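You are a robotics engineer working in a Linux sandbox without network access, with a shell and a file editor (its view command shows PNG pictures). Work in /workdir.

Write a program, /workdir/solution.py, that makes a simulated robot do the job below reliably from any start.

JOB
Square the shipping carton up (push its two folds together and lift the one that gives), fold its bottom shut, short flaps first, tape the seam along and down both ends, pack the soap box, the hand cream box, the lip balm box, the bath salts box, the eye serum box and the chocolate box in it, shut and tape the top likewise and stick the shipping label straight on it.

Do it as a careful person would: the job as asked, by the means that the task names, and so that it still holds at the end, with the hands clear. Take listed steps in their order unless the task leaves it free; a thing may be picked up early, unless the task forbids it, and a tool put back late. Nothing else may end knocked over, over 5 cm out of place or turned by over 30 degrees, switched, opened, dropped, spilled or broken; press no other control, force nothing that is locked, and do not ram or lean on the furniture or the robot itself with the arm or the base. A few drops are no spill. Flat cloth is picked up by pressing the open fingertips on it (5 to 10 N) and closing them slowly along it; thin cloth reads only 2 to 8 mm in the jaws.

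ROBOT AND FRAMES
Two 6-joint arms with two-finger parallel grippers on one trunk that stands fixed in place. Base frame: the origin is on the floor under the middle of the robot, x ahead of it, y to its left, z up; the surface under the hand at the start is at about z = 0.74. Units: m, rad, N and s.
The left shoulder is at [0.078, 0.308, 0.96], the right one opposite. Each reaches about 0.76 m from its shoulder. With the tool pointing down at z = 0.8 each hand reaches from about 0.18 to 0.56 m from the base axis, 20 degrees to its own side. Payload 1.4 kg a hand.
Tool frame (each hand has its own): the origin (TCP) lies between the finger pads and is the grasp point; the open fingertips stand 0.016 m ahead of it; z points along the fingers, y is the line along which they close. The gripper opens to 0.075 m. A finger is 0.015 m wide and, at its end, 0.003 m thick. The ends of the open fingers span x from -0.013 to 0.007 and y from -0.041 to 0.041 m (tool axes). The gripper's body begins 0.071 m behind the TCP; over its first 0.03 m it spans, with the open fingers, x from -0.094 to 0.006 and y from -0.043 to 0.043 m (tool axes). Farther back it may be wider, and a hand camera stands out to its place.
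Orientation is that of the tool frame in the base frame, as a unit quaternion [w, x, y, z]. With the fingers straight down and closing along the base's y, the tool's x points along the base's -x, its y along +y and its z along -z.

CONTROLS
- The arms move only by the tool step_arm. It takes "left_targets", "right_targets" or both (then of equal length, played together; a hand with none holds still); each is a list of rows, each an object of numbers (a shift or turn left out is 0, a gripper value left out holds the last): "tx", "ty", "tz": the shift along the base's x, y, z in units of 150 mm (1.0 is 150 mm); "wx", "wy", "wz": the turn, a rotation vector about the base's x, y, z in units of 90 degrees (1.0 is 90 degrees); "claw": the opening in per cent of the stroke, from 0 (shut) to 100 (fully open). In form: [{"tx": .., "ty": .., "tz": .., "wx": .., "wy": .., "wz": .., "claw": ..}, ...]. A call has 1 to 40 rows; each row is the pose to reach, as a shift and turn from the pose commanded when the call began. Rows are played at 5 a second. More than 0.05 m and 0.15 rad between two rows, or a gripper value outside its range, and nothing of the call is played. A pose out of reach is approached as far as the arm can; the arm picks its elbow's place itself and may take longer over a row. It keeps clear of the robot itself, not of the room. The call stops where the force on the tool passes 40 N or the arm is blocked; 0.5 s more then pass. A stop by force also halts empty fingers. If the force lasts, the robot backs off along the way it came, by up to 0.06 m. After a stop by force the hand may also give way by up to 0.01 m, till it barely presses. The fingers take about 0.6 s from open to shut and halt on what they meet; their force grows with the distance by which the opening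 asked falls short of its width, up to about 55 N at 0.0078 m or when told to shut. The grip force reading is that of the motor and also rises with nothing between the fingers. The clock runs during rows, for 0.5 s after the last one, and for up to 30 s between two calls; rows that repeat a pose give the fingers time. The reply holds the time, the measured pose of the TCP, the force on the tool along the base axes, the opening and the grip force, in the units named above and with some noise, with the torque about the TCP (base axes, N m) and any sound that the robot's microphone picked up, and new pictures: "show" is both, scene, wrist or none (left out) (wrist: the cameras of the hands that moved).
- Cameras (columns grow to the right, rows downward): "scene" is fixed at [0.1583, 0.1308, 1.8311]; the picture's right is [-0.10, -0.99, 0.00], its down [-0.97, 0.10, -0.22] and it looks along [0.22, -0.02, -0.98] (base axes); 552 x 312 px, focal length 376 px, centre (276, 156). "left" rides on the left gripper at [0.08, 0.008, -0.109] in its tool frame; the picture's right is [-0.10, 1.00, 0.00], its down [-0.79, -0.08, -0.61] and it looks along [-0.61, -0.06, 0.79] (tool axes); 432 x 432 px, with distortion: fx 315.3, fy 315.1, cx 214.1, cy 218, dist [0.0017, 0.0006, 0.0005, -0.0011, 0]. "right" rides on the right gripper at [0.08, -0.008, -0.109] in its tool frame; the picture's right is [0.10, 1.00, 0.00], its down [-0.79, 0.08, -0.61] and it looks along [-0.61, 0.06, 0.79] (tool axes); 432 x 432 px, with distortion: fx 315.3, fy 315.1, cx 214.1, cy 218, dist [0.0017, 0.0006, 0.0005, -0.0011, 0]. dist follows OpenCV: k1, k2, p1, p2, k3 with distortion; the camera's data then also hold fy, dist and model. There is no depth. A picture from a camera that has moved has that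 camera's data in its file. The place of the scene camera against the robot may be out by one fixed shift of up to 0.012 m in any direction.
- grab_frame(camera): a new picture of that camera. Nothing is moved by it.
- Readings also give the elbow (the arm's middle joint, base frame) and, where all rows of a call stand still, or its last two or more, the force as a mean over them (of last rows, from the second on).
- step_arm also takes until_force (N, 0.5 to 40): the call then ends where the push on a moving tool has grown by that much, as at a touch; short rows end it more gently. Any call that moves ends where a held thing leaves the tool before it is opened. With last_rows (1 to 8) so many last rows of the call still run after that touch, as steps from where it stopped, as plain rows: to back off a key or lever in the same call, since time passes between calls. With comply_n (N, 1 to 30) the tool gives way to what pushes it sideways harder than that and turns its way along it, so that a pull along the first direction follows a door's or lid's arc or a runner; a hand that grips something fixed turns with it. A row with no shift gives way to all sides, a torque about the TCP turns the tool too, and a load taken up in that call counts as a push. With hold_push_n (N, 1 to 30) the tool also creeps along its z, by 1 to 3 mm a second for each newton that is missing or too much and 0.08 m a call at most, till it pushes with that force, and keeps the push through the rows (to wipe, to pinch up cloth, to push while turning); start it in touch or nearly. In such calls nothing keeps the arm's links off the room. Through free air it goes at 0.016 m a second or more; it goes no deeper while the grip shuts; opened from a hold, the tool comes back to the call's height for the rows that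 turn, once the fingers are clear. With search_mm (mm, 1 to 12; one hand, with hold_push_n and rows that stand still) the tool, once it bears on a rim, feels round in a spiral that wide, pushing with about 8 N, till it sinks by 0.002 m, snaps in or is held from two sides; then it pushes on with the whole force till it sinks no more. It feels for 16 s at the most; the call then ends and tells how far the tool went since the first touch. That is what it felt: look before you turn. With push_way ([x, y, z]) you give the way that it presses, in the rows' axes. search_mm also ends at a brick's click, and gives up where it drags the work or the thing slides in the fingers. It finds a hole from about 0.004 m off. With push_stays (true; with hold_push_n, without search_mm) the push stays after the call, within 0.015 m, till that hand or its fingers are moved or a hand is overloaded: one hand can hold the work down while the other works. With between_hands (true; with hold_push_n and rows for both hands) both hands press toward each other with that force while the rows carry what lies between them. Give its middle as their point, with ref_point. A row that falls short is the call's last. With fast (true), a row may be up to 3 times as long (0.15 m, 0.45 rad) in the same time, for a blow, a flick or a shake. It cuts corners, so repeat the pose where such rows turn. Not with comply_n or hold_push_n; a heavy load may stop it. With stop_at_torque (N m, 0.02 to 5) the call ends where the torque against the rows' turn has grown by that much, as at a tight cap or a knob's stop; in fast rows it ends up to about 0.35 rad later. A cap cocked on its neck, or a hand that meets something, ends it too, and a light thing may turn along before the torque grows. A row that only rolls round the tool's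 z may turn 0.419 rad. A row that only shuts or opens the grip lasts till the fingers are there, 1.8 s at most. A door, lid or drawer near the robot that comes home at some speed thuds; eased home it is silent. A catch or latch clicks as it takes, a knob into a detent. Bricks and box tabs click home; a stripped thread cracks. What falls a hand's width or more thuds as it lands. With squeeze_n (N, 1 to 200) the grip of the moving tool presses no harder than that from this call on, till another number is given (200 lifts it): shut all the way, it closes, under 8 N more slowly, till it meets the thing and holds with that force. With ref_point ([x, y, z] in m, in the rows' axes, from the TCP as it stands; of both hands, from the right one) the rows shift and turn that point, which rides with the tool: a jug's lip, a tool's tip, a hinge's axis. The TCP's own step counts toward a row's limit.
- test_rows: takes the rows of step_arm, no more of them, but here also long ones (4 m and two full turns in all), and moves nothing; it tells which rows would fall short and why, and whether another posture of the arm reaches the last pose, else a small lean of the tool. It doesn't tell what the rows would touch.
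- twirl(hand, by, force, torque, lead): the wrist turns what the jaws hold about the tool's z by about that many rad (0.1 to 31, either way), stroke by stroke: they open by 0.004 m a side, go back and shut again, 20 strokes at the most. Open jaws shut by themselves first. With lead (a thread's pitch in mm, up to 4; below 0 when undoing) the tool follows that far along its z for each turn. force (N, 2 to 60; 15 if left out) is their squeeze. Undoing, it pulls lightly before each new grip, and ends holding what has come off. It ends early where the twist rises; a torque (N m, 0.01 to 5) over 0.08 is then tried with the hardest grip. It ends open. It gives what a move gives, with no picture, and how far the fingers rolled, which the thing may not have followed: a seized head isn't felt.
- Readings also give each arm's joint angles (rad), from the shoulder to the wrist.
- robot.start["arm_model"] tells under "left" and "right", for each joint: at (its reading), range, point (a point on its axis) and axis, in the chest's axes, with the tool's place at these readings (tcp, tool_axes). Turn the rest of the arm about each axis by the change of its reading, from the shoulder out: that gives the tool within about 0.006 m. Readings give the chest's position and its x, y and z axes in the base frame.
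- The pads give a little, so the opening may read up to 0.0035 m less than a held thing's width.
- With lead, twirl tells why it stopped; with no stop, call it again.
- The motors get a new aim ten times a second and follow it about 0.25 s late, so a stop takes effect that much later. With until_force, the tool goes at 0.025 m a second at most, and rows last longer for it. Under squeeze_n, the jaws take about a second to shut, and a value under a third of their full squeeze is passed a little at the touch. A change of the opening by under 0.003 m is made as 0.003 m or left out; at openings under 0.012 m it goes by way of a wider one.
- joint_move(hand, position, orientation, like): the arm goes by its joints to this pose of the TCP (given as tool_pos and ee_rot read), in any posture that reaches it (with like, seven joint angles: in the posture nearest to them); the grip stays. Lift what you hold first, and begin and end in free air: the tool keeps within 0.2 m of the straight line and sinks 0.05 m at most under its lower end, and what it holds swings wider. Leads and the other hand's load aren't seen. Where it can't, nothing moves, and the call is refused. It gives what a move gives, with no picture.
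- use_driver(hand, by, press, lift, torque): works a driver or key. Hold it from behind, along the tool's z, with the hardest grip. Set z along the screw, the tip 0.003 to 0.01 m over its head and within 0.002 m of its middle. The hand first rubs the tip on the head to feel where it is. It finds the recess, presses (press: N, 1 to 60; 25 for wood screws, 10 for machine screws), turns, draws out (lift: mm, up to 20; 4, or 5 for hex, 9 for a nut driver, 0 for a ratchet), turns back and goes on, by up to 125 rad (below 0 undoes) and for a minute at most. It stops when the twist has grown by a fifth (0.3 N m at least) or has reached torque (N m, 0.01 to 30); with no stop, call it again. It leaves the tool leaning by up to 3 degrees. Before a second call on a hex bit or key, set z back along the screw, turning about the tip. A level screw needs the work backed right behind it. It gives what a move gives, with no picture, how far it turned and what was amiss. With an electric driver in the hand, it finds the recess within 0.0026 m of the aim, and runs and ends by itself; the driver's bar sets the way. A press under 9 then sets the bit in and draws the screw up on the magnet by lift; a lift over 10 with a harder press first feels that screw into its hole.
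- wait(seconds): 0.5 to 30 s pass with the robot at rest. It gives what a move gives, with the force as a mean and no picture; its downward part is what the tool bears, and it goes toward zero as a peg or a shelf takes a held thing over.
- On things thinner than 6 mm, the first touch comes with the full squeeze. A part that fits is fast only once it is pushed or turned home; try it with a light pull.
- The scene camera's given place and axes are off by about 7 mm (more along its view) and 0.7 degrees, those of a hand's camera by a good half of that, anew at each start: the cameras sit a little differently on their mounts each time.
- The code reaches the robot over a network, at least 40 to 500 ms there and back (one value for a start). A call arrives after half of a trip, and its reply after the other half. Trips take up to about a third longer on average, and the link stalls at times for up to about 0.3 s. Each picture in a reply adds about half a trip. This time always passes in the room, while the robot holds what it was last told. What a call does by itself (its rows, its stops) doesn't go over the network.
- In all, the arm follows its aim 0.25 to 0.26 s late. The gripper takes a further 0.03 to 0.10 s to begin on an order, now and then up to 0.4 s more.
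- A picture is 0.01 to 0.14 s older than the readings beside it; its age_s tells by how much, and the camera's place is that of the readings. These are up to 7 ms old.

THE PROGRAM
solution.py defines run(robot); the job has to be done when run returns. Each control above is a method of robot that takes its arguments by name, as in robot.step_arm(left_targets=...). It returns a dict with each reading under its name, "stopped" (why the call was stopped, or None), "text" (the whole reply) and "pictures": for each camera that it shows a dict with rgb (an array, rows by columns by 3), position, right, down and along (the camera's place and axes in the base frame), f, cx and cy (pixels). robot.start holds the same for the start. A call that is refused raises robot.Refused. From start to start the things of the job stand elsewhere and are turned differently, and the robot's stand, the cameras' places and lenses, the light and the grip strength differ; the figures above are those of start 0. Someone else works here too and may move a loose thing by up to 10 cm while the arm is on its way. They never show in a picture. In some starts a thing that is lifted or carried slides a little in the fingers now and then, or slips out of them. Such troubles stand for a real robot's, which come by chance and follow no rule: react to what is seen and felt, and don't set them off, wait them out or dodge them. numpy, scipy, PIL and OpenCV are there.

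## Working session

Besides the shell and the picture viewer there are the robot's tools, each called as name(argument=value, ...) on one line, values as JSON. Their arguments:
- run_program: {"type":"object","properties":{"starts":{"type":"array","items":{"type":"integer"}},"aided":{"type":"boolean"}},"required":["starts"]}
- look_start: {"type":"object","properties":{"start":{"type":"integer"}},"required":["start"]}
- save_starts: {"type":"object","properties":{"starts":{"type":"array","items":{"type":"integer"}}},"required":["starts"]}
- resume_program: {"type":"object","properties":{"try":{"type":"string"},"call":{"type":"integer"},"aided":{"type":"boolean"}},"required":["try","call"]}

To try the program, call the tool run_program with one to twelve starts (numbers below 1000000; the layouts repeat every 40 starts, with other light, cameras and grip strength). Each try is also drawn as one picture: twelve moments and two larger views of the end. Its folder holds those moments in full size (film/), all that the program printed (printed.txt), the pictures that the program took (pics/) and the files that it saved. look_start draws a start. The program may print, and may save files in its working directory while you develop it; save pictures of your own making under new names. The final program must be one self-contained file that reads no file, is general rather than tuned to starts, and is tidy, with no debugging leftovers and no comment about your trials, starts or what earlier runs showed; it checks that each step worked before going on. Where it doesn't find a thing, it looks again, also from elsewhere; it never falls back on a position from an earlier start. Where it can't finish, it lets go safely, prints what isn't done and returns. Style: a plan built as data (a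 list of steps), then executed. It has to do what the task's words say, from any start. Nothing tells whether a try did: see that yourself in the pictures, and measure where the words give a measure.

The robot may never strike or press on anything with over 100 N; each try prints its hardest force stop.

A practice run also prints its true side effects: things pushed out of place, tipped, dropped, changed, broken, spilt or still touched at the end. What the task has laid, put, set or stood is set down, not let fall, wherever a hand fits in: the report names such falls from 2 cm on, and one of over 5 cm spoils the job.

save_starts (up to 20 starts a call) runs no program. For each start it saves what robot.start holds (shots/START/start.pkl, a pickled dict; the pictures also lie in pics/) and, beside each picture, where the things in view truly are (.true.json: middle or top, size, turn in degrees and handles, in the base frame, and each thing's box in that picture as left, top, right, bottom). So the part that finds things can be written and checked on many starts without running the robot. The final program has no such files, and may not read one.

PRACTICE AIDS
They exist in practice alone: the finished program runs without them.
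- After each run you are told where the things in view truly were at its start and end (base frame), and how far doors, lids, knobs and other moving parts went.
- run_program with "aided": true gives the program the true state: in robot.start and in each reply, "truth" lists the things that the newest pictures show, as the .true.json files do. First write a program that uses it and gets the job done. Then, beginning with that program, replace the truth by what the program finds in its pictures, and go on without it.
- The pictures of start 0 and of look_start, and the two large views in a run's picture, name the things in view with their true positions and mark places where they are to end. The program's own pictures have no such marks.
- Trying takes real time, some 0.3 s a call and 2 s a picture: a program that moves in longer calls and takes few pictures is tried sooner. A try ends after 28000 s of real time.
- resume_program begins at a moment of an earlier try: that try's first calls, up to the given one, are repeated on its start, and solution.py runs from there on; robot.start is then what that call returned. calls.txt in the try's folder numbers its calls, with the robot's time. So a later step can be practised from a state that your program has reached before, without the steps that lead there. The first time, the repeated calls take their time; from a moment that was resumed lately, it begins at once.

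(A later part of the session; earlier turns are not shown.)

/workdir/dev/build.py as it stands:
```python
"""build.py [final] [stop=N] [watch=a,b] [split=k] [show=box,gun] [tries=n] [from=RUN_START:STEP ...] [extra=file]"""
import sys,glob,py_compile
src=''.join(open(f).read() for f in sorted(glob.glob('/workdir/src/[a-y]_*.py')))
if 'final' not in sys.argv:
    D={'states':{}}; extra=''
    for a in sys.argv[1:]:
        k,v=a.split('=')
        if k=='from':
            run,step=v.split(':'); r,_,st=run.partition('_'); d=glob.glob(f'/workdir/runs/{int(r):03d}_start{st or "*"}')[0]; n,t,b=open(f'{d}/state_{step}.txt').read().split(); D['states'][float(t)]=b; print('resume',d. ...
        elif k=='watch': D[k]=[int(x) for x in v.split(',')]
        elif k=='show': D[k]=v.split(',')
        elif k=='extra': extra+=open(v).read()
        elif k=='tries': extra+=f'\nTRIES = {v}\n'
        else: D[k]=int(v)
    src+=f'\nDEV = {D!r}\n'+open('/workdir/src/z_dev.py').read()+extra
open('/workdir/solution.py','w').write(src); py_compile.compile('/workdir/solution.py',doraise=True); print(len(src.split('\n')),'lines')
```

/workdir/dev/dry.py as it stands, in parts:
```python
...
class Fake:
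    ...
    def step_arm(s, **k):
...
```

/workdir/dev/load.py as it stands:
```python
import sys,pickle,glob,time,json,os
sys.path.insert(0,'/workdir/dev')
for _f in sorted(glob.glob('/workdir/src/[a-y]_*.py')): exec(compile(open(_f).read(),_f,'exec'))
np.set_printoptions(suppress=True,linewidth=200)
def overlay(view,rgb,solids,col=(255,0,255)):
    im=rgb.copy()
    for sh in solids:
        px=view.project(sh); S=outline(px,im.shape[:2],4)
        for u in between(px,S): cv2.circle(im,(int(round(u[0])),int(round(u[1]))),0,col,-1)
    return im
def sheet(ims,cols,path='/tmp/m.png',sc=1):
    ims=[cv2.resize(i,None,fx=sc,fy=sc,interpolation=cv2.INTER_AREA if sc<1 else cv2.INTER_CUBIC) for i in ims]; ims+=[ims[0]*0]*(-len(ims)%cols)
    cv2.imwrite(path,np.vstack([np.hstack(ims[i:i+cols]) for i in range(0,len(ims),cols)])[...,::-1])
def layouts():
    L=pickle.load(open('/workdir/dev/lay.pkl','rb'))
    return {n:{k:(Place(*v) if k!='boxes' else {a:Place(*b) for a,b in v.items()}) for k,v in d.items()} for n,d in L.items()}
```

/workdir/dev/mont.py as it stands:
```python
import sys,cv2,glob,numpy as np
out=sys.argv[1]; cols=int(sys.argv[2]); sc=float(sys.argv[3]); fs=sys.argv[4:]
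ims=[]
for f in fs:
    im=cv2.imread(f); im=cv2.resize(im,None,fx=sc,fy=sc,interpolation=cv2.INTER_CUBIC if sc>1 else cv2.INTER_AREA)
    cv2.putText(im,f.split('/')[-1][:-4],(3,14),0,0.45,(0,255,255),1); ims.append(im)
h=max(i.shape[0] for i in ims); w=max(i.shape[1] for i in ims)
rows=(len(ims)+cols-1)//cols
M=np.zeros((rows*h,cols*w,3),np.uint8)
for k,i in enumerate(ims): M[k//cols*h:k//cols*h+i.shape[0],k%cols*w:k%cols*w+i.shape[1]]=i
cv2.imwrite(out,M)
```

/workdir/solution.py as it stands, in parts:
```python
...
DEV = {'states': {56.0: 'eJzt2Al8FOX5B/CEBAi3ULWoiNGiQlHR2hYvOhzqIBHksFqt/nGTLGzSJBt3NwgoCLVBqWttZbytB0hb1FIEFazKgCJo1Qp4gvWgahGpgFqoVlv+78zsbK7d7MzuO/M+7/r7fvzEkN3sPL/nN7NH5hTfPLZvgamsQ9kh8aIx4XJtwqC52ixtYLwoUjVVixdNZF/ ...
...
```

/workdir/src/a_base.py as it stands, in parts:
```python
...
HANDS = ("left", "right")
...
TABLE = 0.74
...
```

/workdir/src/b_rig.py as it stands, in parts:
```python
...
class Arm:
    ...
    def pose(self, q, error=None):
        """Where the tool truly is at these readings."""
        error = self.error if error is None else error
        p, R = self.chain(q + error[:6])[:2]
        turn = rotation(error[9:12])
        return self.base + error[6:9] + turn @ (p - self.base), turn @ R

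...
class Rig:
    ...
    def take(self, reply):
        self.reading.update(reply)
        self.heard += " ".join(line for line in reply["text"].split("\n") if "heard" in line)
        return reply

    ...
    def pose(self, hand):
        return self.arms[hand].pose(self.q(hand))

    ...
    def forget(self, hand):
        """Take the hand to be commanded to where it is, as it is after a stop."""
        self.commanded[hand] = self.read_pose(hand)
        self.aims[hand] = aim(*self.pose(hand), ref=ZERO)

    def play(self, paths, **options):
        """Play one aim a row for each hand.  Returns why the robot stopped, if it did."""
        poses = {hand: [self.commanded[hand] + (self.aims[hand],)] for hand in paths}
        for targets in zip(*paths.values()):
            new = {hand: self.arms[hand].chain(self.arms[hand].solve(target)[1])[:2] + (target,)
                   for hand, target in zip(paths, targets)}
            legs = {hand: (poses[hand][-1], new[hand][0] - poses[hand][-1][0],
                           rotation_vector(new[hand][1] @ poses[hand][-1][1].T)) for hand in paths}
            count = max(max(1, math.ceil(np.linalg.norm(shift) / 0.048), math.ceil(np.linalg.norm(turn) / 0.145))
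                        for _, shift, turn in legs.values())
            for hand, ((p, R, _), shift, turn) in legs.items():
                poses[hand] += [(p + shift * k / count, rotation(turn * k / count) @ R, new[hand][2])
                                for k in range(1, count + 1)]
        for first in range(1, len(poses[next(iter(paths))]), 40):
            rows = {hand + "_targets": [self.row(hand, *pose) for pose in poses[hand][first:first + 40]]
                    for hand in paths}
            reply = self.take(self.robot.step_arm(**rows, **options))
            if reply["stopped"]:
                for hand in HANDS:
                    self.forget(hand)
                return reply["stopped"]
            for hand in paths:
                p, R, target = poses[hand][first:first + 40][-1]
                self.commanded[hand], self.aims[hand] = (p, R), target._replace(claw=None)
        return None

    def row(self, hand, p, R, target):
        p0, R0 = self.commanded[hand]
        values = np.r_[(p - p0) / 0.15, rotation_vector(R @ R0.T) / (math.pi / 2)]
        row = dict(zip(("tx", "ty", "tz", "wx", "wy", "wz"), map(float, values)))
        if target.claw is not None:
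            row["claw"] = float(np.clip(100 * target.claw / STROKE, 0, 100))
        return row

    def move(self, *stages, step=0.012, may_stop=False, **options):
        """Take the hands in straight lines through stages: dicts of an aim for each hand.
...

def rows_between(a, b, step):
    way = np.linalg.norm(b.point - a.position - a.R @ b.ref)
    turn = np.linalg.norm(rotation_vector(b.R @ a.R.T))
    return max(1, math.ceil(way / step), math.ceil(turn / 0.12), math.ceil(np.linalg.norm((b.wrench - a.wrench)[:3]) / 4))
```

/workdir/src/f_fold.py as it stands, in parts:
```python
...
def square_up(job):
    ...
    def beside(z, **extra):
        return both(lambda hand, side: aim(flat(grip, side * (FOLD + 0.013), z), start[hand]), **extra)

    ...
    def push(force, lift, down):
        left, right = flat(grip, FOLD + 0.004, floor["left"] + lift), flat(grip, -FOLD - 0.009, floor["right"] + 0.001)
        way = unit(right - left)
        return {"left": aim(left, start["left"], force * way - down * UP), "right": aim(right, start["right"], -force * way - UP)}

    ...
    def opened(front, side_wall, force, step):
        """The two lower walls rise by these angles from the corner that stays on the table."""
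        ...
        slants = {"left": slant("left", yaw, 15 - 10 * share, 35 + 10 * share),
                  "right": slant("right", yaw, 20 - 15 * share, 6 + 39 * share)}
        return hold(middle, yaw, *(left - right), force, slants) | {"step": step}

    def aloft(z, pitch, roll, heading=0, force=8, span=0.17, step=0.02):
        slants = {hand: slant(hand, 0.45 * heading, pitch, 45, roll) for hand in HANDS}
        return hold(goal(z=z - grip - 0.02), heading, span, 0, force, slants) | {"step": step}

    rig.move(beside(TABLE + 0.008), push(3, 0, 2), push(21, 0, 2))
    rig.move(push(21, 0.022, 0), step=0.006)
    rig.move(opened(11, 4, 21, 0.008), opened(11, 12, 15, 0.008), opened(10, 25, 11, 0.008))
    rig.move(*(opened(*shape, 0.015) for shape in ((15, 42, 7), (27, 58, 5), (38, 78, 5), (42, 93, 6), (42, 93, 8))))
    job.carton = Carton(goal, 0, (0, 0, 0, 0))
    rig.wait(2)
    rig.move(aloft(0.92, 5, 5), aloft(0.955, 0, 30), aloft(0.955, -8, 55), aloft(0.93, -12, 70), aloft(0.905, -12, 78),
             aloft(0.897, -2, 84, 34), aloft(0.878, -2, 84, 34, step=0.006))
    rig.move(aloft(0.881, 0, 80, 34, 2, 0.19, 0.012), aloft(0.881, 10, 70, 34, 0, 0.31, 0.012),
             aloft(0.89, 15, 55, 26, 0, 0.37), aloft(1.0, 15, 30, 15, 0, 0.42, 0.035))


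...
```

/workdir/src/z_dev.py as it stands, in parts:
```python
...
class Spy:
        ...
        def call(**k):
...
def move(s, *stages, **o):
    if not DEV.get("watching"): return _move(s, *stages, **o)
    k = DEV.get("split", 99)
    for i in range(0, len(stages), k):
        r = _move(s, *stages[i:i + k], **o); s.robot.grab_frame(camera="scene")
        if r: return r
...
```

resume_program(try="062_start8", call=25, aided=true)

```text
start 8: the program ran to its end; ended at 135 s after 30 calls; force stops 0; side effects: none; picture: runs/063_start8/film.png
truly, at the start (base frame, m): shipping carton middle [0.471, 0.225, 0.742], turned -83.0 degrees; soap box middle [0.407, 0.404, 0.754], turned -78.0 degrees; hand cream box middle [0.37, 0.532, 0.755], turned -74.0 degrees; lip balm box middle [0.522, 0.413, 0.752], turned -108.0 degrees; bath salts box middle [0.531, 0.547, 0.756], turned -106.0 degrees; eye serum box middle [0.625, 0.405, 0.756], turned -90.0 degrees; chocolate box middle [0.678, 0.488, 0.751], turned -66.0 degrees; shipping label middle [0.41, -0.317, 0.815], turned -89.0 degrees; shipping carton back bottom flap middle [0.404, 0.066, 0.751], turned to 0.0 degrees (shut 90.0, open 0.0); shipping carton left bottom flap middle [0.385, 0.25, 0.748], turned to 0.0 degrees (shut 90.0, open 0.0); shipping carton front bottom flap middle [0.386, 0.215, 0.742], turned to 0.0 degrees (shut 90.0, open 0.0); shipping carton back wall middle [0.49, 0.077, 0.751], turned to 178.0 degrees (shut 90.0, open 0.0); shipping carton left wall middle [0.467, 0.26, 0.748], turned to 2.0 degrees (shut 90.0, open 0.0); blue tape gun middle [0.485, -0.108, 0.769], turned 0.0 degrees; shipping carton left top flap middle [0.549, 0.27, 0.748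], turned to 0.0 degrees (shut 90.0, open 0.0); shipping carton back top flap middle [0.575, 0.087, 0.751], turned to 0.0 degrees (shut 90.0, open 0.0)
truly, at the end (base frame, m): soap box middle [0.407, 0.406, 0.754], turned -77.0 degrees; shipping carton inside top [0.439, 0.19, 0.818], turned -75.0 degrees; hand cream box middle [0.37, 0.532, 0.755], turned -74.0 degrees; lip balm box middle [0.522, 0.413, 0.752], turned -108.0 degrees; bath salts box middle [0.531, 0.547, 0.756], turned -106.0 degrees; eye serum box middle [0.625, 0.405, 0.756], turned -90.0 degrees; chocolate box middle [0.678, 0.488, 0.751], turned -66.0 degrees; shipping label middle [0.41, -0.317, 0.815], turned -89.0 degrees; shipping carton right bottom flap middle [0.447, 0.001, 0.745], turned to 0.3 degrees (shut 90.0, open 0.0); shipping carton right wall middle [0.527, 0.022, 0.744], turned to 2.0 degrees (shut 90.0, open 0.0); shipping carton back bottom flap middle [0.434, 0.034, 0.751], turned to 0.0 degrees (shut 90.0, open 0.0); blue tape gun middle [0.49, -0.127, 0.769], turned -3.0 degrees; shipping carton back wall middle [0.518, 0.056, 0.751], turned to 178.0 degrees (shut 90.0, open 0.0); shipping carton left wall middle [0.47, 0.235, 0.748], turned to 2.0 degrees (shut 90.0, open 0.0); shipping carton left bottom flap middle [0.391, 0.214, 0.748], turned to -0.0 degrees (shut 90.0, open 0.0); shipping carton left top flap middle [0.55, 0.256, 0.748], turned to 0.0 degrees (shut 90.0, open 0.0)
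truly, parts that move: shipping carton back bottom flap turns from 90 (shut) to 0 (open) degrees: 0 at the start, 0 to 0 on the way, 0 at the end; shipping carton left bottom flap turns from 90 (shut) to 0 (open) degrees: 0 at the start, 0 to 0 on the way, -0 at the end; shipping carton front bottom flap turns from 90 (shut) to 0 (open) degrees: 0 at the start, 0 to 0.4 on the way, 0.4 at the end; shipping carton back wall turns from 90 (shut) to 0 (open) degrees: 178 at the start, 178 to 178 on the way, 178 at the end; shipping carton left wall turns from 90 (shut) to 0 (open) degrees: 2 at the start, 2 to 2 on the way, 2 at the end; shipping carton left top flap turns from 90 (shut) to 0 (open) degrees: 0 at the start, 0 to 0 on the way, 0 at the end; shipping carton back top flap turns from 90 (shut) to 0 (open) degrees: 0 at the start, 0 to 0 on the way, 0 at the end; shipping carton right bottom flap turns from 90 (shut) to 0 (open) degrees: -0 at the start, -0 to 0.4 on the way, 0.3 at the end
ok 25 57
```

```bash
cd /workdir; grep -A1 -B1 "RES" runs/063_start8/trace.txt | cut -c1-200 | grep -v "^--" | grep -v NOTE
```

```text
[31] t=79 | l [0.435 0.333 0.743] e[-1 -4  1] r1 F[ 0  1 -0] op0 | r [ 0.478 -0.031  0.745] e[-6 12  3] r3 F[-1 -1  1] op0 stopped in row 25 (right hand): the arm was blocked; the commanded pose is no
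RES 20 6 1 F 28 lag 121 186 stopped in row 25 (right hand): the arm was b
[32] t=80 | l [0.433 0.336 0.758] e[ -2 -10  -2] r3 F[ 2  1 -2] op0 | r [ 0.488 -0.035  0.76 ] e[ 4 12  0] r4 F[ 1  0 -2] op0 
[35] t=87 | l [0.437 0.334 0.744] e[ 1 -3  2] r1 F[0 1 0] op0 | r [ 0.495 -0.028  0.746] e[11 15  4] r4 F[-2 -2 -0] op0 stopped in row 9 (right hand): the arm was blocked; the commanded pose is now th
RES 20 6 3 F 28 lag 121 186 stopped in row 9 (right hand): the arm was bl
[36] t=88 | l [0.43  0.336 0.757] e[ -5 -10  -3] r3 F[-1 -1 -0] op0 | r [ 0.489 -0.036  0.76 ] e[ 5 11  0] r4 F[-2 -1  0] op0 
[39] t=98 | l [0.44  0.333 0.743] e[ 5 -4  1] r2 F[-0  1  0] op0 | r [ 0.484 -0.032  0.746] e[-0 10  4] r2 F[-4 -2  0] op0 stopped in row 25 (right hand): the arm was blocked; the commanded pose is no
RES 20 -10 1 F 28 lag 121 203 stopped in row 25 (right hand): the arm was b
[40] t=100 | l [0.429 0.338 0.755] e[-6 -8 -5] r3 F[ 0 -1 -0] op0 | r [ 0.493 -0.036  0.757] e[ 9 11 -3] r4 F[ 4  3 -1] op0 
[43] t=109 | l [0.403 0.215 0.791] e[ -33 -122   49] r31 F[ 0 -0  1] op0 | r [0.442 0.111 0.817] e[-42 154  75] r35 F[-0  0  1] op0 
RES 20 20 1 no stop 121 163
[44] t=112 | l [0.425 0.32  0.742] e[-10 -17   0] r6 F[-2 -3  3] op0 | r [ 0.49  -0.014  0.749] e[ 6 29  7] r8 F[-2  2  1] op0 
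[48] t=118 | l [0.402 0.216 0.794] e[ -33 -121   52] r30 F[ 0 -0  0] op0 | r [0.437 0.11  0.817] e[-46 153  75] r35 F[-0 -1  0] op0 
RES 20 20 4 no stop 121 163
[49] t=121 | l [0.426 0.323 0.742] e[ -9 -14   0] r5 F[-0 -1  2] op0 | r [ 0.494 -0.018  0.75 ] e[10 24  8] r7 F[-1  0  2] op0 
[53] t=131 | l [0.401 0.215 0.791] e[ -35 -122   49] r31 F[ 2  2 -1] op0 | r [0.441 0.135 0.831] e[-43 178  89] r41 F[-0  0  0] op0 
RES 35 10 1 no stop 121 187
[54] t=134 | l [0.429 0.321 0.743] e[ -6 -16   1] r5 F[-1 -1  2] op0 | r [ 0.498 -0.017  0.75 ] e[14 26  8] r8 F[-1  0  2] op0 
```

```bash
cd /workdir
python3 - <<'E'
p='src/b_rig.py'; s=open(p).read()
old=s[s.index("        for first in range(1, len(poses[next(iter(paths))]), 40):"):s.index("    def row(self")]
new='''        for first, last in calls([sum(np.linalg.norm(pose[2].wrench) for pose in row) for row in zip(*poses.values())]):
            rows = {hand + "_targets": [self.row(hand, *pose) for pose in poses[hand][first:last + 1]] for hand in paths}
            reply = self.take(self.robot.step_arm(**rows, **options))
            if reply["stopped"]:
                for hand in HANDS:
                    self.forget(hand)
                return reply["stopped"]
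            for hand in paths:
                p, R, target = poses[hand][last]
                self.commanded[hand], self.aims[hand] = (p, R), target._replace(claw=None)
        return None

'''
s=s.replace(old,new)
s=s.replace('''def rows_between(a, b, step):''','''def calls(loads):
    """First and last row of each call.  A call that ends under a heavy load counts as blocked, so cut at light ones."""
    first = 1
    while first < len(loads):
        last = len(loads) - 1
        if last - first >= 40:
            last = min(range(first + 39, first + 9, -1), key=lambda row: max(loads[row], 8))
        yield first, last
        first = last + 1


def rows_between(a, b, step):''')
open(p,'w').write(s)
p='src/f_fold.py'; s=open(p).read()
old=s[s.index("    rig.move(beside(TABLE + 0.008), push(3, 0, 2)"):s.index("    rig.move(*(opened(*shape, 0.015)")]
new='''    rig.move(beside(TABLE + 0.008), push(3, 0, 2))
    rig.move(push(21, 0, 2) | {"hold": 2}, push(21, 0.022, 0) | {"step": 0.006, "hold": 2},
             opened(11, 4, 21, 0.008), opened(11, 12, 15, 0.008), opened(10, 25, 11, 0.008), opened(15, 42, 7, 0.015))
'''
s=s.replace(old,new).replace("for shape in ((15, 42, 7), (27, 58, 5),","for shape in ((27, 58, 5),")
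open(p,'w').write(s)
E
python3 dev/build.py from=62:2 tries=1
```

```text
resume 062_start8 call 25
1171 lines
```

resume_program(try="062_start8", call=25, aided=true)

```text
start 8: the program ran to its end; ended at 168 s after 31 calls; force stops 0; side effects: order box back bottom is still touched; order box front bottom is still touched; picture: runs/064_start8/film.png
truly, at the start (base frame, m): shipping carton middle [0.471, 0.225, 0.742], turned -83.0 degrees; soap box middle [0.407, 0.404, 0.754], turned -78.0 degrees; hand cream box middle [0.37, 0.532, 0.755], turned -74.0 degrees; lip balm box middle [0.522, 0.413, 0.752], turned -108.0 degrees; bath salts box middle [0.531, 0.547, 0.756], turned -106.0 degrees; eye serum box middle [0.625, 0.405, 0.756], turned -90.0 degrees; chocolate box middle [0.678, 0.488, 0.751], turned -66.0 degrees; shipping label middle [0.41, -0.317, 0.815], turned -89.0 degrees; shipping carton back bottom flap middle [0.404, 0.066, 0.751], turned to 0.0 degrees (shut 90.0, open 0.0); shipping carton left bottom flap middle [0.385, 0.25, 0.748], turned to 0.0 degrees (shut 90.0, open 0.0); shipping carton front bottom flap middle [0.386, 0.215, 0.742], turned to 0.0 degrees (shut 90.0, open 0.0); shipping carton back wall middle [0.49, 0.077, 0.751], turned to 178.0 degrees (shut 90.0, open 0.0); shipping carton left wall middle [0.467, 0.26, 0.748], turned to 2.0 degrees (shut 90.0, open 0.0); blue tape gun middle [0.485, -0.108, 0.769], turned 0.0 degrees; shipping carton left top flap middle [0.549, 0.27, 0.748], turned to 0.0 degrees (shut 90.0, open 0.0); shipping carton back top flap middle [0.575, 0.087, 0.751], turned to 0.0 degrees (shut 90.0, open 0.0)
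truly, at the end (base frame, m): shipping carton middle [0.258, 0.105, 0.86], turned -117.0 degrees; soap box middle [0.407, 0.405, 0.754], turned -77.0 degrees; shipping carton inside top [0.322, 0.069, 0.908], turned -117.0 degrees; hand cream box middle [0.37, 0.532, 0.755], turned -74.0 degrees; lip balm box middle [0.522, 0.413, 0.752], turned -108.0 degrees; bath salts box middle [0.531, 0.547, 0.756], turned -106.0 degrees; eye serum box middle [0.625, 0.405, 0.756], turned -90.0 degrees; chocolate box middle [0.678, 0.488, 0.751], turned -66.0 degrees; shipping carton back bottom flap middle [0.378, 0.035, 0.956], turned to 11.6 degrees (shut 90.0, open 0.0); shipping carton front bottom flap middle [0.287, 0.086, 0.912], turned to 88.6 degrees (shut 90.0, open 0.0); shipping carton left bottom flap middle [0.355, 0.134, 0.915], turned to 89.6 degrees (shut 90.0, open 0.0); shipping carton back wall middle [0.394, 0.034, 0.872], turned to 90.3 degrees (shut 90.0, open 0.0); shipping carton right bottom flap middle [0.288, 0.003, 0.905], turned to 89.6 degrees (shut 90.0, open 0.0); shipping carton left wall middle [0.377, 0.168, 0.873], turned to 89.7 degrees (shut 90.0, open 0.0); shipping carton right wall middle [0.275, -0.03, 0.859], turned to 89.7 degrees (shut 90.0, open 0.0); shipping carton front top flap middle [0.268, 0.106, 0.774], turned to 1.9 degrees (shut 90.0, open 0.0)
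truly, parts that move: shipping carton back bottom flap turns from 90 (shut) to 0 (open) degrees: 0 at the start, -0.2 to 21.4 on the way, 11.6 at the end; shipping carton left bottom flap turns from 90 (shut) to 0 (open) degrees: 0 at the start, 0 to 138.5 on the way, 89.6 at the end; shipping carton front bottom flap turns from 90 (shut) to 0 (open) degrees: 0 at the start, -0.1 to 90.3 on the way, 88.6 at the end; shipping carton back wall turns from 90 (shut) to 0 (open) degrees: 178 at the start, 45 to 178 on the way, 90.3 at the end; shipping carton left wall turns from 90 (shut) to 0 (open) degrees: 2 at the start, 2 to 135 on the way, 89.7 at the end; shipping carton left top flap turns from 90 (shut) to 0 (open) degrees: 0 at the start, 0 to 0 on the way, 0 at the end; shipping carton back top flap turns from 90 (shut) to 0 (open) degrees: 0 at the start, 0 to 0 on the way, -0 at the end; shipping carton front top flap turns from 90 (shut) to 0 (open) degrees: 0 at the start, 0 to 1.9 on the way, 1.9 at the end
fold the long bottom flaps: the move was stopped: stopped in row 1 (left hand): the arm was blocked (hand on something outside); the commanded pose is now the measured one
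FAILED 4 fold the long bottom flaps
```

```bash
cd /workdir; cat runs/064_start8/trace.txt | cut -c1-200
```

```text
==== 2 square the carton up
[26] t=60 | l [0.438 0.324 0.85 ] e[ 1 -2 -0] r1 F[ 2 -0 -0] op0 | r [ 0.482 -0.029  0.851] e[ 0 -3  1] r0 F[-3 -3 -1] op0 
[27] t=66 | l [0.431 0.343 0.827] e[-4 -1 -3] r1 F[ 0  0 -2] op0 | r [ 0.483 -0.046  0.826] e[-1 -3 -4] r0 F[-0 -0 -2] op0 
[28] t=69 | l [0.432 0.345 0.851] e[-2 -2  1] r1 F[-1 -0 -1] op0 | r [ 0.484 -0.046  0.849] e[-0  0 -1] r1 F[2 1 1] op0 
[29] t=71 | l [0.436 0.348 0.743] e[2 2 8] r1 F[-2  1  4] op0 | r [ 0.486 -0.046  0.74 ] e[1 1 5] r0 F[-0 -0  1] op0 
[30] t=73 | l [0.434 0.333 0.744] e[-2 -4  1] r1 F[1 4 1] op0 | r [ 0.479 -0.031  0.743] e[-5 12  2] r2 F[-2 -2  0] op0 
[31] t=79 | l [0.44  0.309 0.799] e[ 1 -0 -2] r1 F[ 2  8 -0] op0 | r [ 0.475 -0.011  0.837] e[ 3 14  1] r3 F[ 2 -5  1] op0 
[32] t=82 | l [0.438 0.203 0.895] e[-2 -5  3] r2 F[-1  6 -3] op0 | r [0.441 0.049 0.892] e[1 9 7] r2 F[ 0 -6  0] op0 
[34] t=91 | l [0.396 0.185 0.897] e[13 -9 19] r6 F[-0  2  1] op0 | r [0.453 0.075 0.895] e[-24  22  17] r5 F[0 0 1] op0 
[35] t=95 | l [0.375 0.325 1.002] e[-0 -1  2] r0 F[-2 -2 -1] op0 | r [ 0.484 -0.079  0.996] e[-0  0 -4] r1 F[ 4  0 -0] op0 
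[36] t=99 | l [0.352 0.252 1.084] e[ 2  1 -2] r1 F[2 0 1] op75 | r [ 0.329 -0.003  1.078] e[ 3  2 -2] r1 F[2 2 2] op75 
[37] left t=99 C[0.31, 0.107, 0.864] y-127 t90 in[0.372, 0.061, 0.906] Bb-0 Bw82.6 Fb0.1 Lb0 Lw97.4 Rb0.2 Rw97.4
[38] right t=99 C[0.31, 0.107, 0.864] y-127 t90 in[0.372, 0.061, 0.906] Bb-0 Bw82.6 Fb0.1 Lb0 Lw97.4 Rb0.2 Rw97.4
    fit [  0.373   0.07  -36.214   5.01   -2.648   3.772  -0.805   1.644] share 0.89 n 330
==== 3 fold the short bottom flaps
[39] t=105 | l [0.482 0.221 0.994] e[-2 -1  0] r16 F[-6 -1 -2] op0 GIVE16 | r [ 0.262 -0.08   0.993] e[-0  1 -1] r1 F[ 1 -0  1] op0 
[40] t=110 | l [0.417 0.132 0.879] e[ 5  7 -2] r2 F[-0 -3  4] op0 GIVE12 | r [0.323 0.006 0.873] e[-10 -10  -8] r3 F[-1  1  4] op0 
[42] t=127 | l [0.471 0.205 1.01 ] e[-1 -1 -4] r16 F[-4 -1 -2] op0 GIVE16 | r [ 0.274 -0.063  1.014] e[0 2 0] r0 F[-1  0  0] op0 
[43] t=132 | l [0.299 0.203 1.09 ] e[2 0 0] r0 F[ 0  0 -2] op75 | r [ 0.266 -0.059  1.077] e[ 1 -0 -1] r0 F[ 1 -0 -0] op75 
[44] left t=132 C[0.311, 0.11, 0.864] y-127 t90 in[0.372, 0.064, 0.906] Bb-0.2 Bw88.1 Fb-0.1 Lb83.7 Lw91.9 Rb84.7 Rw91.9
[45] right t=132 C[0.311, 0.11, 0.864] y-127 t90 in[0.372, 0.064, 0.906] Bb-0.2 Bw88.1 Fb-0.1 Lb83.7 Lw91.9 Rb84.7 Rw91.9
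    fit [  0.371   0.064 -36.626   1.048  82.264  85.225  -0.559  -0.354] share 0.74 n 242
==== 4 fold the long bottom flaps
[46] t=140 | l [0.553 0.137 1.023] e[-4 -1  3] r23 F[ 1 -1 -0] op0 GIVE23 | r [ 0.186 -0.01   1.02 ] e[ 1 -0  0] r0 F[0 1 1] op0 
[47] t=146 | l [0.429 0.02  0.971] e[ 2 -3  1] r6 F[ 1 -1 -0] op0 GIVE21 | r [0.343 0.081 0.916] e[-6  1 -7] r2 F[ 0 -2  8] op0 
[49] NOTE ['right hand out of reach, approached as far as the arm can: row 2 (row 2: the arm would meet the other arm; short by 0.016 m and 0.052 rad)']
[49] t=153 | l [0.43  0.02  0.972] e[ 1 -1  2] r5 F[-1  0 -1] op0 GIVE5 | r [0.344 0.082 0.918] e[ 40 -32  26] r35 F[2 3 5] op0 GIVE2 
[50] t=156 | l [0.415 0.045 0.915] e[23 -3 -9] r6 F[ 5 -2  8] op0 GIVE6 | r [0.343 0.08  0.917] e[ 39 -34  25] r36 F[-0  1  5] op0 
[52] NOTE ['right hand out of reach, approached as far as the arm can: row 7 (row 7: the arm would meet the other arm; short by 0.012 m and 0.0 rad)']
[52] t=164 | l [0.403 0.039 0.954] e[-104 -112  -58] r8 F[-0 -0 -1] op0 GIVE19 | r [0.332 0.083 0.92 ] e[ 52 -48 -72] r38 F[1 1 3] op0 GIVE3 
[53] NOTE ['right hand out of reach, approached as far as the arm can: row 1 (row 1: the arm would meet the other arm; short by 0.004 m and 0.07 rad)']
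[53] t=166 | l [0.408 0.048 0.968] e[ 115 -148 -121] r34 F[0 0 0] op75 | r [0.319 0.096 0.942] e[  56  161 -135] r122 F[0 2 7] op75 
[54] left t=166 C[0.256, 0.104, 0.859] y-117 t85 in[0.32, 0.068, 0.908] Bb11.9 Bw90 Fb90.3 Lb90 Lw90 Rb90 Rw90
[55] right t=166 C[0.256, 0.104, 0.859] y-117 t85 in[0.32, 0.068, 0.908] Bb11.9 Bw90 Fb90.3 Lb90 Lw90 Rb90 Rw90
    fit [ 0.364  0.07   1.803  0.248 85.    84.916 47.512 53.763] share 0.14 n 37
    fit [ 0.369  0.069 -1.277  0.626 85.    84.913 47.221 51.76 ] share 0.09 n 24
[56] NOTE ['left hand out of reach, approached as far as the arm can: row 1 (row 1: the arm would meet the other arm; short by 0.008 m and 0.07 rad)', 'right hand out of reach, approached as far as th
[56] t=168 | l [0.411 0.048 0.968] e[ 222 -125 -127] r126 F[1 1 0] op75 | r [0.322 0.097 0.946] e[ 132  146 -147] r177 F[-1 -1  3] op75 stopped in row 1 (left hand): the arm was blocked (hand on somet
PRINT fold the long bottom flaps: the move was stopped: stopped in row 1 (left hand): the arm was blocked (hand on something outside); the commanded pose is now the measured one
PRINT FAILED 4 fold the long bottom flaps
```

```bash
cd /workdir; ls runs/064_start8/film; python3 dev/mont.py /tmp/m.png 3 0.8 $(ls runs/064_start8/film/* | sed -n 5,10p)
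```

```text
00_56s.png
01_66s.png
02_71s.png
03_85s.png
04_91s.png
05_99s.png
06_105s.png
07_123s.png
08_132s.png
09_152s.png
10_162s.png
11_168s.png
```

View /tmp/m.png

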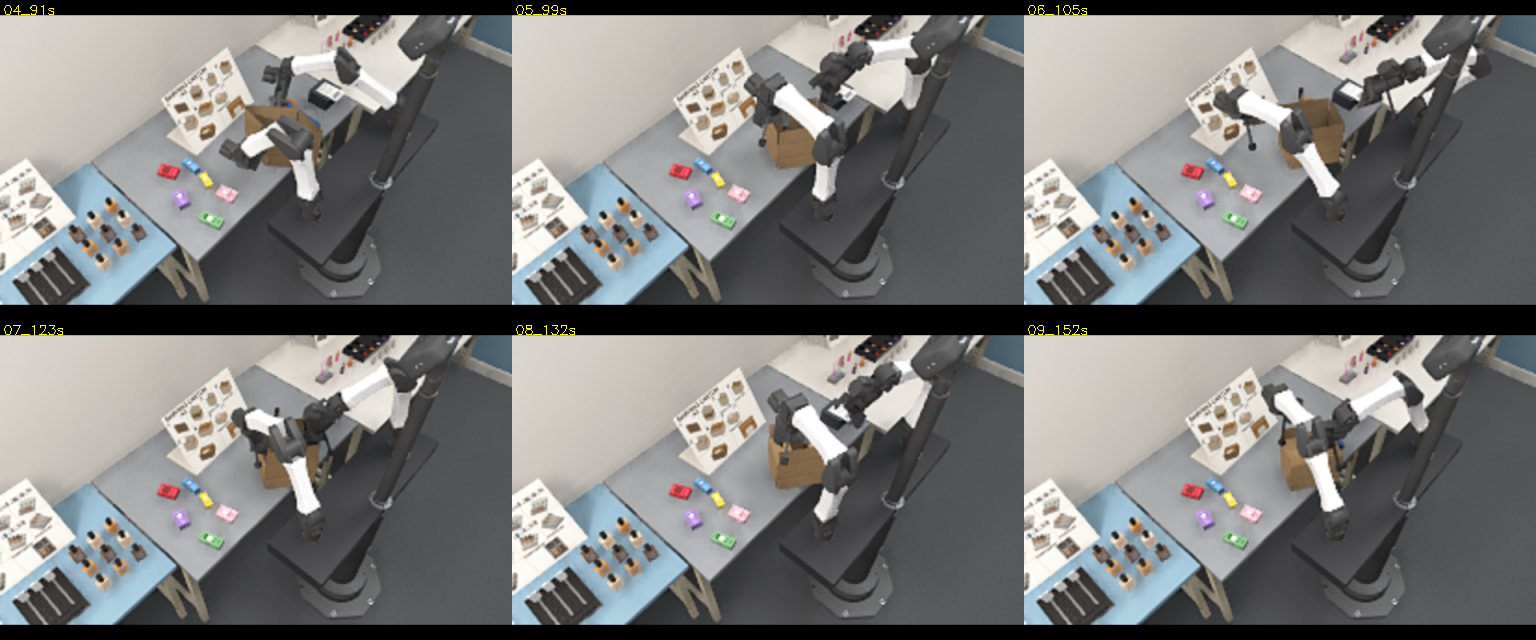

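```bash
cd /workdir; python3 - <<'E'
p='src/z_dev.py'; s=open(p).read()
s=s.replace('''if not DEV.get("watching"): return''','''if not DEV.get("watching") or not DEV.get("since", 0) <= s.robot.n < DEV.get("until", 9999): return''')
open(p,'w').write(s)
E
python3 dev/build.py from=62:2 tries=1 stop=3 watch=2 split=1 since=33
```

```text
resume 062_start8 call 25
1171 lines
```

resume_program(try="062_start8", call=25, aided=true)

```text
start 8: the program ran to its end; ended at 113 s after 33 calls; force stops 0; side effects: none; picture: runs/065_start8/film.png
truly, at the start (base frame, m): shipping carton middle [0.471, 0.225, 0.742], turned -83.0 degrees; soap box middle [0.407, 0.404, 0.754], turned -78.0 degrees; hand cream box middle [0.37, 0.532, 0.755], turned -74.0 degrees; lip balm box middle [0.522, 0.413, 0.752], turned -108.0 degrees; bath salts box middle [0.531, 0.547, 0.756], turned -106.0 degrees; eye serum box middle [0.625, 0.405, 0.756], turned -90.0 degrees; chocolate box middle [0.678, 0.488, 0.751], turned -66.0 degrees; shipping label middle [0.41, -0.317, 0.815], turned -89.0 degrees; shipping carton back bottom flap middle [0.404, 0.066, 0.751], turned to 0.0 degrees (shut 90.0, open 0.0); shipping carton left bottom flap middle [0.385, 0.25, 0.748], turned to 0.0 degrees (shut 90.0, open 0.0); shipping carton front bottom flap middle [0.386, 0.215, 0.742], turned to 0.0 degrees (shut 90.0, open 0.0); shipping carton back wall middle [0.49, 0.077, 0.751], turned to 178.0 degrees (shut 90.0, open 0.0); shipping carton left wall middle [0.467, 0.26, 0.748], turned to 2.0 degrees (shut 90.0, open 0.0); blue tape gun middle [0.485, -0.108, 0.769], turned 0.0 degrees; shipping carton left top flap middle [0.549, 0.27, 0.748], turned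 to 0.0 degrees (shut 90.0, open 0.0); shipping carton back top flap middle [0.575, 0.087, 0.751], turned to 0.0 degrees (shut 90.0, open 0.0)
truly, at the end (base frame, m): shipping carton middle [0.315, 0.088, 0.864], turned -145.0 degrees; soap box middle [0.407, 0.405, 0.754], turned -77.0 degrees; shipping carton inside top [0.36, 0.026, 0.906], turned -145.0 degrees; hand cream box middle [0.37, 0.532, 0.755], turned -74.0 degrees; lip balm box middle [0.522, 0.413, 0.752], turned -108.0 degrees; bath salts box middle [0.531, 0.547, 0.756], turned -106.0 degrees; eye serum box middle [0.625, 0.405, 0.756], turned -90.0 degrees; chocolate box middle [0.678, 0.488, 0.751], turned -66.0 degrees; shipping label middle [0.41, -0.317, 0.815], turned -89.0 degrees; shipping carton right bottom flap middle [0.268, -0.039, 0.946], turned to 0.2 degrees (shut 90.0, open 0.0); shipping carton back bottom flap middle [0.404, -0.037, 0.95], turned to 0.2 degrees (shut 90.0, open 0.0); shipping carton front bottom flap middle [0.315, 0.089, 0.95], turned to -1.0 degrees (shut 90.0, open 0.0); shipping carton left bottom flap middle [0.451, 0.09, 0.946], turned to -0.5 degrees (shut 90.0, open 0.0); shipping carton right wall middle [0.268, -0.039, 0.864], turned to 89.9 degrees (shut 90.0, open 0.0); shipping carton back wall middle [0.404, -0.037, 0.864], turned to 90.1 degrees (shut 90.0, open 0.0); shipping carton left wall middle [0.451, 0.09, 0.864], turned to 89.9 degrees (shut 90.0, open 0.0)
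truly, parts that move: shipping carton back bottom flap turns from 90 (shut) to 0 (open) degrees: 0 at the start, 0 to 0.3 on the way, 0.2 at the end; shipping carton left bottom flap turns from 90 (shut) to 0 (open) degrees: 0 at the start, -6.3 to 0 on the way, -0.5 at the end; shipping carton front bottom flap turns from 90 (shut) to 0 (open) degrees: 0 at the start, -1.4 to 0 on the way, -1 at the end; shipping carton back wall turns from 90 (shut) to 0 (open) degrees: 178 at the start, 45 to 178 on the way, 90.1 at the end; shipping carton left wall turns from 90 (shut) to 0 (open) degrees: 2 at the start, 2 to 135 on the way, 89.9 at the end; shipping carton left top flap turns from 90 (shut) to 0 (open) degrees: 0 at the start, 0 to 0 on the way, 0 at the end; shipping carton back top flap turns from 90 (shut) to 0 (open) degrees: 0 at the start, 0 to 1.7 on the way, 1.7 at the end; shipping carton front top flap turns from 90 (shut) to 0 (open) degrees: 0 at the start, -1.3 to 1.6 on the way, 1.6 at the end
ok 58 112
```

```bash
cd /workdir; cat runs/065_start8/trace.txt | cut -c1-200 | tail -n +7; python3 dev/mont.py /tmp/m.png 3 0.95 $(ls runs/065_start8/pics/*scene.png | sed -n 2,10p)
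```

```text
[31] t=79 | l [0.439 0.308 0.799] e[-0 -1 -2] r0 F[ 1  7 -1] op0 | r [ 0.475 -0.01   0.839] e[ 4 15  2] r3 F[-1 -6  1] op0 
[32] t=82 | l [0.439 0.202 0.896] e[-1 -5  4] r2 F[-1  7 -2] op0 | r [0.441 0.049 0.892] e[1 9 6] r2 F[ 3 -6  1] op0 
[34] t=86 | l [0.429 0.2   0.921] e[-1 -9  1] r2 F[ 2  6 -0] op0 | r [0.43  0.045 0.921] e[0 6 1] r2 F[-2 -6 -1] op0 
[35] scene t=86 C[0.454, 0.121, 0.843] y-94 t43 Bb0 Bt0 Bw45 Lt0 Lw135 Rb0.2 Rt-0 Rw135
[36] t=89 | l [0.43  0.201 0.959] e[-0 -8  4] r2 F[-2  4 -0] op0 | r [0.429 0.043 0.954] e[-1  5 -1] r1 F[-3 -7 -2] op0 
[37] scene t=89 C[0.408, 0.125, 0.876] y-121 t56 Bb0 Bw45 Fb0 Lb0 Lt0 Lw135 Rb0.2 Rw135
[38] t=91 | l [0.431 0.203 0.958] e[ 1 -6  3] r1 F[-3  6 -1] op0 | r [0.43  0.043 0.957] e[0 4 2] r1 F[ 2 -6 -1] op0 
[39] scene t=91 C[0.366, 0.125, 0.907] y-134 t79 in[0.407, 0.07, 0.962] Bb0 Bw45 Fb0 Lb0 Lw135 Rb0.2 Rw135
[40] t=93 | l [0.43  0.191 0.94 ] e[ -0 -17  10] r3 F[ 0  2 -1] op0 | r [0.425 0.057 0.943] e[-5 18 13] r4 F[ 2 -1  1] op0 
[41] scene t=93 C[0.334, 0.169, 0.872] y-162 t93 in[0.352, 0.092, 0.91] Bb0.2 Bw55.9 Fb0 Lb-0 Lt0 Lw124.1 Rb0.2
[42] t=95 | l [0.428 0.19  0.918] e[ -2 -19  13] r4 F[-2  0  1] op0 | r [0.426 0.058 0.924] e[-4 20 19] r6 F[ 1 -1  0] op0 
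[43] scene t=95 C[0.324, 0.164, 0.864] y-164 t90 in[0.346, 0.091, 0.906] Bb0.3 Bt0.2 Bw55.7 Fb0 Lb-0.1 Lw124.3 Rb0.2
[44] t=97 | l [0.4   0.184 0.918] e[ 17 -11  21] r7 F[2 2 2] op0 | r [0.449 0.077 0.911] e[-28  23  14] r6 F[-5 -2  0] op0 
[45] scene t=97 C[0.299, 0.135, 0.864] y-152 t90 Bb0.3 Bt0.1 Bw51.2 Fb-0.2 Lb-0.6 Lt0 Lw128.8 Rb0.2
[46] t=99 | l [0.4   0.18  0.917] e[ 17 -15  39] r9 F[-0  2  6] op0 | r [0.452 0.078 0.907] e[-25  25  29] r7 F[-0 -2  2] op0 
[47] scene t=99 C[0.3, 0.134, 0.864] y-152 t90 Bb0.3 Bt0.3 Bw50.3 Fb-1.4 Ft-1.3 Lb-1 Lt0 Lw129.7
[48] t=101 | l [0.394 0.192 0.915] e[ 17 -10  34] r8 F[3 1 7] op0 | r [0.474 0.053 0.886] e[-9  7  5] r2 F[-3 -1  1] op0 
[49] scene t=101 C[0.296, 0.14, 0.864] y-151 t88 Bb0.3 Bt0.2 Bw76.4 Fb-0.8 Ft1.1 Lb-6.3 Lt0 Lw103.5
[50] t=103 | l [0.347 0.25  0.888] e[ 3 -3  7] r2 F[1 1 0] op0 | r [ 0.516 -0.004  0.881] e[-0  1  0] r1 F[-5 -1 -1] op0 
[51] scene t=103 C[0.265, 0.162, 0.848] y-145 t61 in[0.292, 0.124, 0.922] Bt0.2 Fb-1.2 Ft1.6 Lb-0.5 Lt0 Lw90.6
[52] t=105 | l [0.347 0.291 0.89 ] e[-1  1  0] r0 F[-0 -2 -0] op0 | r [ 0.511 -0.042  0.888] e[-0  1 -2] r1 F[2 1 0] op0 
[53] scene t=105 C[0.285, 0.133, 0.861] y-145 t78 Bb0.3 Bt0.2 Bw89.8 Fb-1.2 Lb-0.5 Lt0 Lw90.2
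[54] t=108 | l [0.375 0.326 1.001] e[-1 -1  1] r0 F[-2 -3 -1] op0 | r [ 0.486 -0.075  0.995] e[ 2  4 -5] r1 F[ 1 -0 -0] op0 
[55] scene t=108 C[0.315, 0.088, 0.864] y-145 t90 in[0.36, 0.026, 0.906] Bb0.2 Bt1.7 Bw90.1 Lb-0.5 Lw89.9 Rb0.2
[56] t=112 | l [0.352 0.253 1.083] e[ 2  1 -3] r1 F[ 0 -0 -1] op75 | r [ 0.326 -0.004  1.08 ] e[-0  1  0] r1 F[2 0 0] op75 
[57] left t=112 C[0.315, 0.088, 0.864] y-145 t90 in[0.36, 0.026, 0.906] Bb0.2 Bw90.1 Fb-1 Lb-0.5 Lw89.9 Rb0.2 Rw89.9
[58] right t=112 C[0.315, 0.088, 0.864] y-145 t90 in[0.36, 0.026, 0.906] Bb0.2 Bw90.1 Fb-1 Lb-0.5 Lw89.9 Rb0.2 Rw89.9
    fit [  0.356   0.026 -54.111  -1.775  -3.944   3.003  -0.436  -0.586] share 0.84 n 316
PRINT ok 58 112
```

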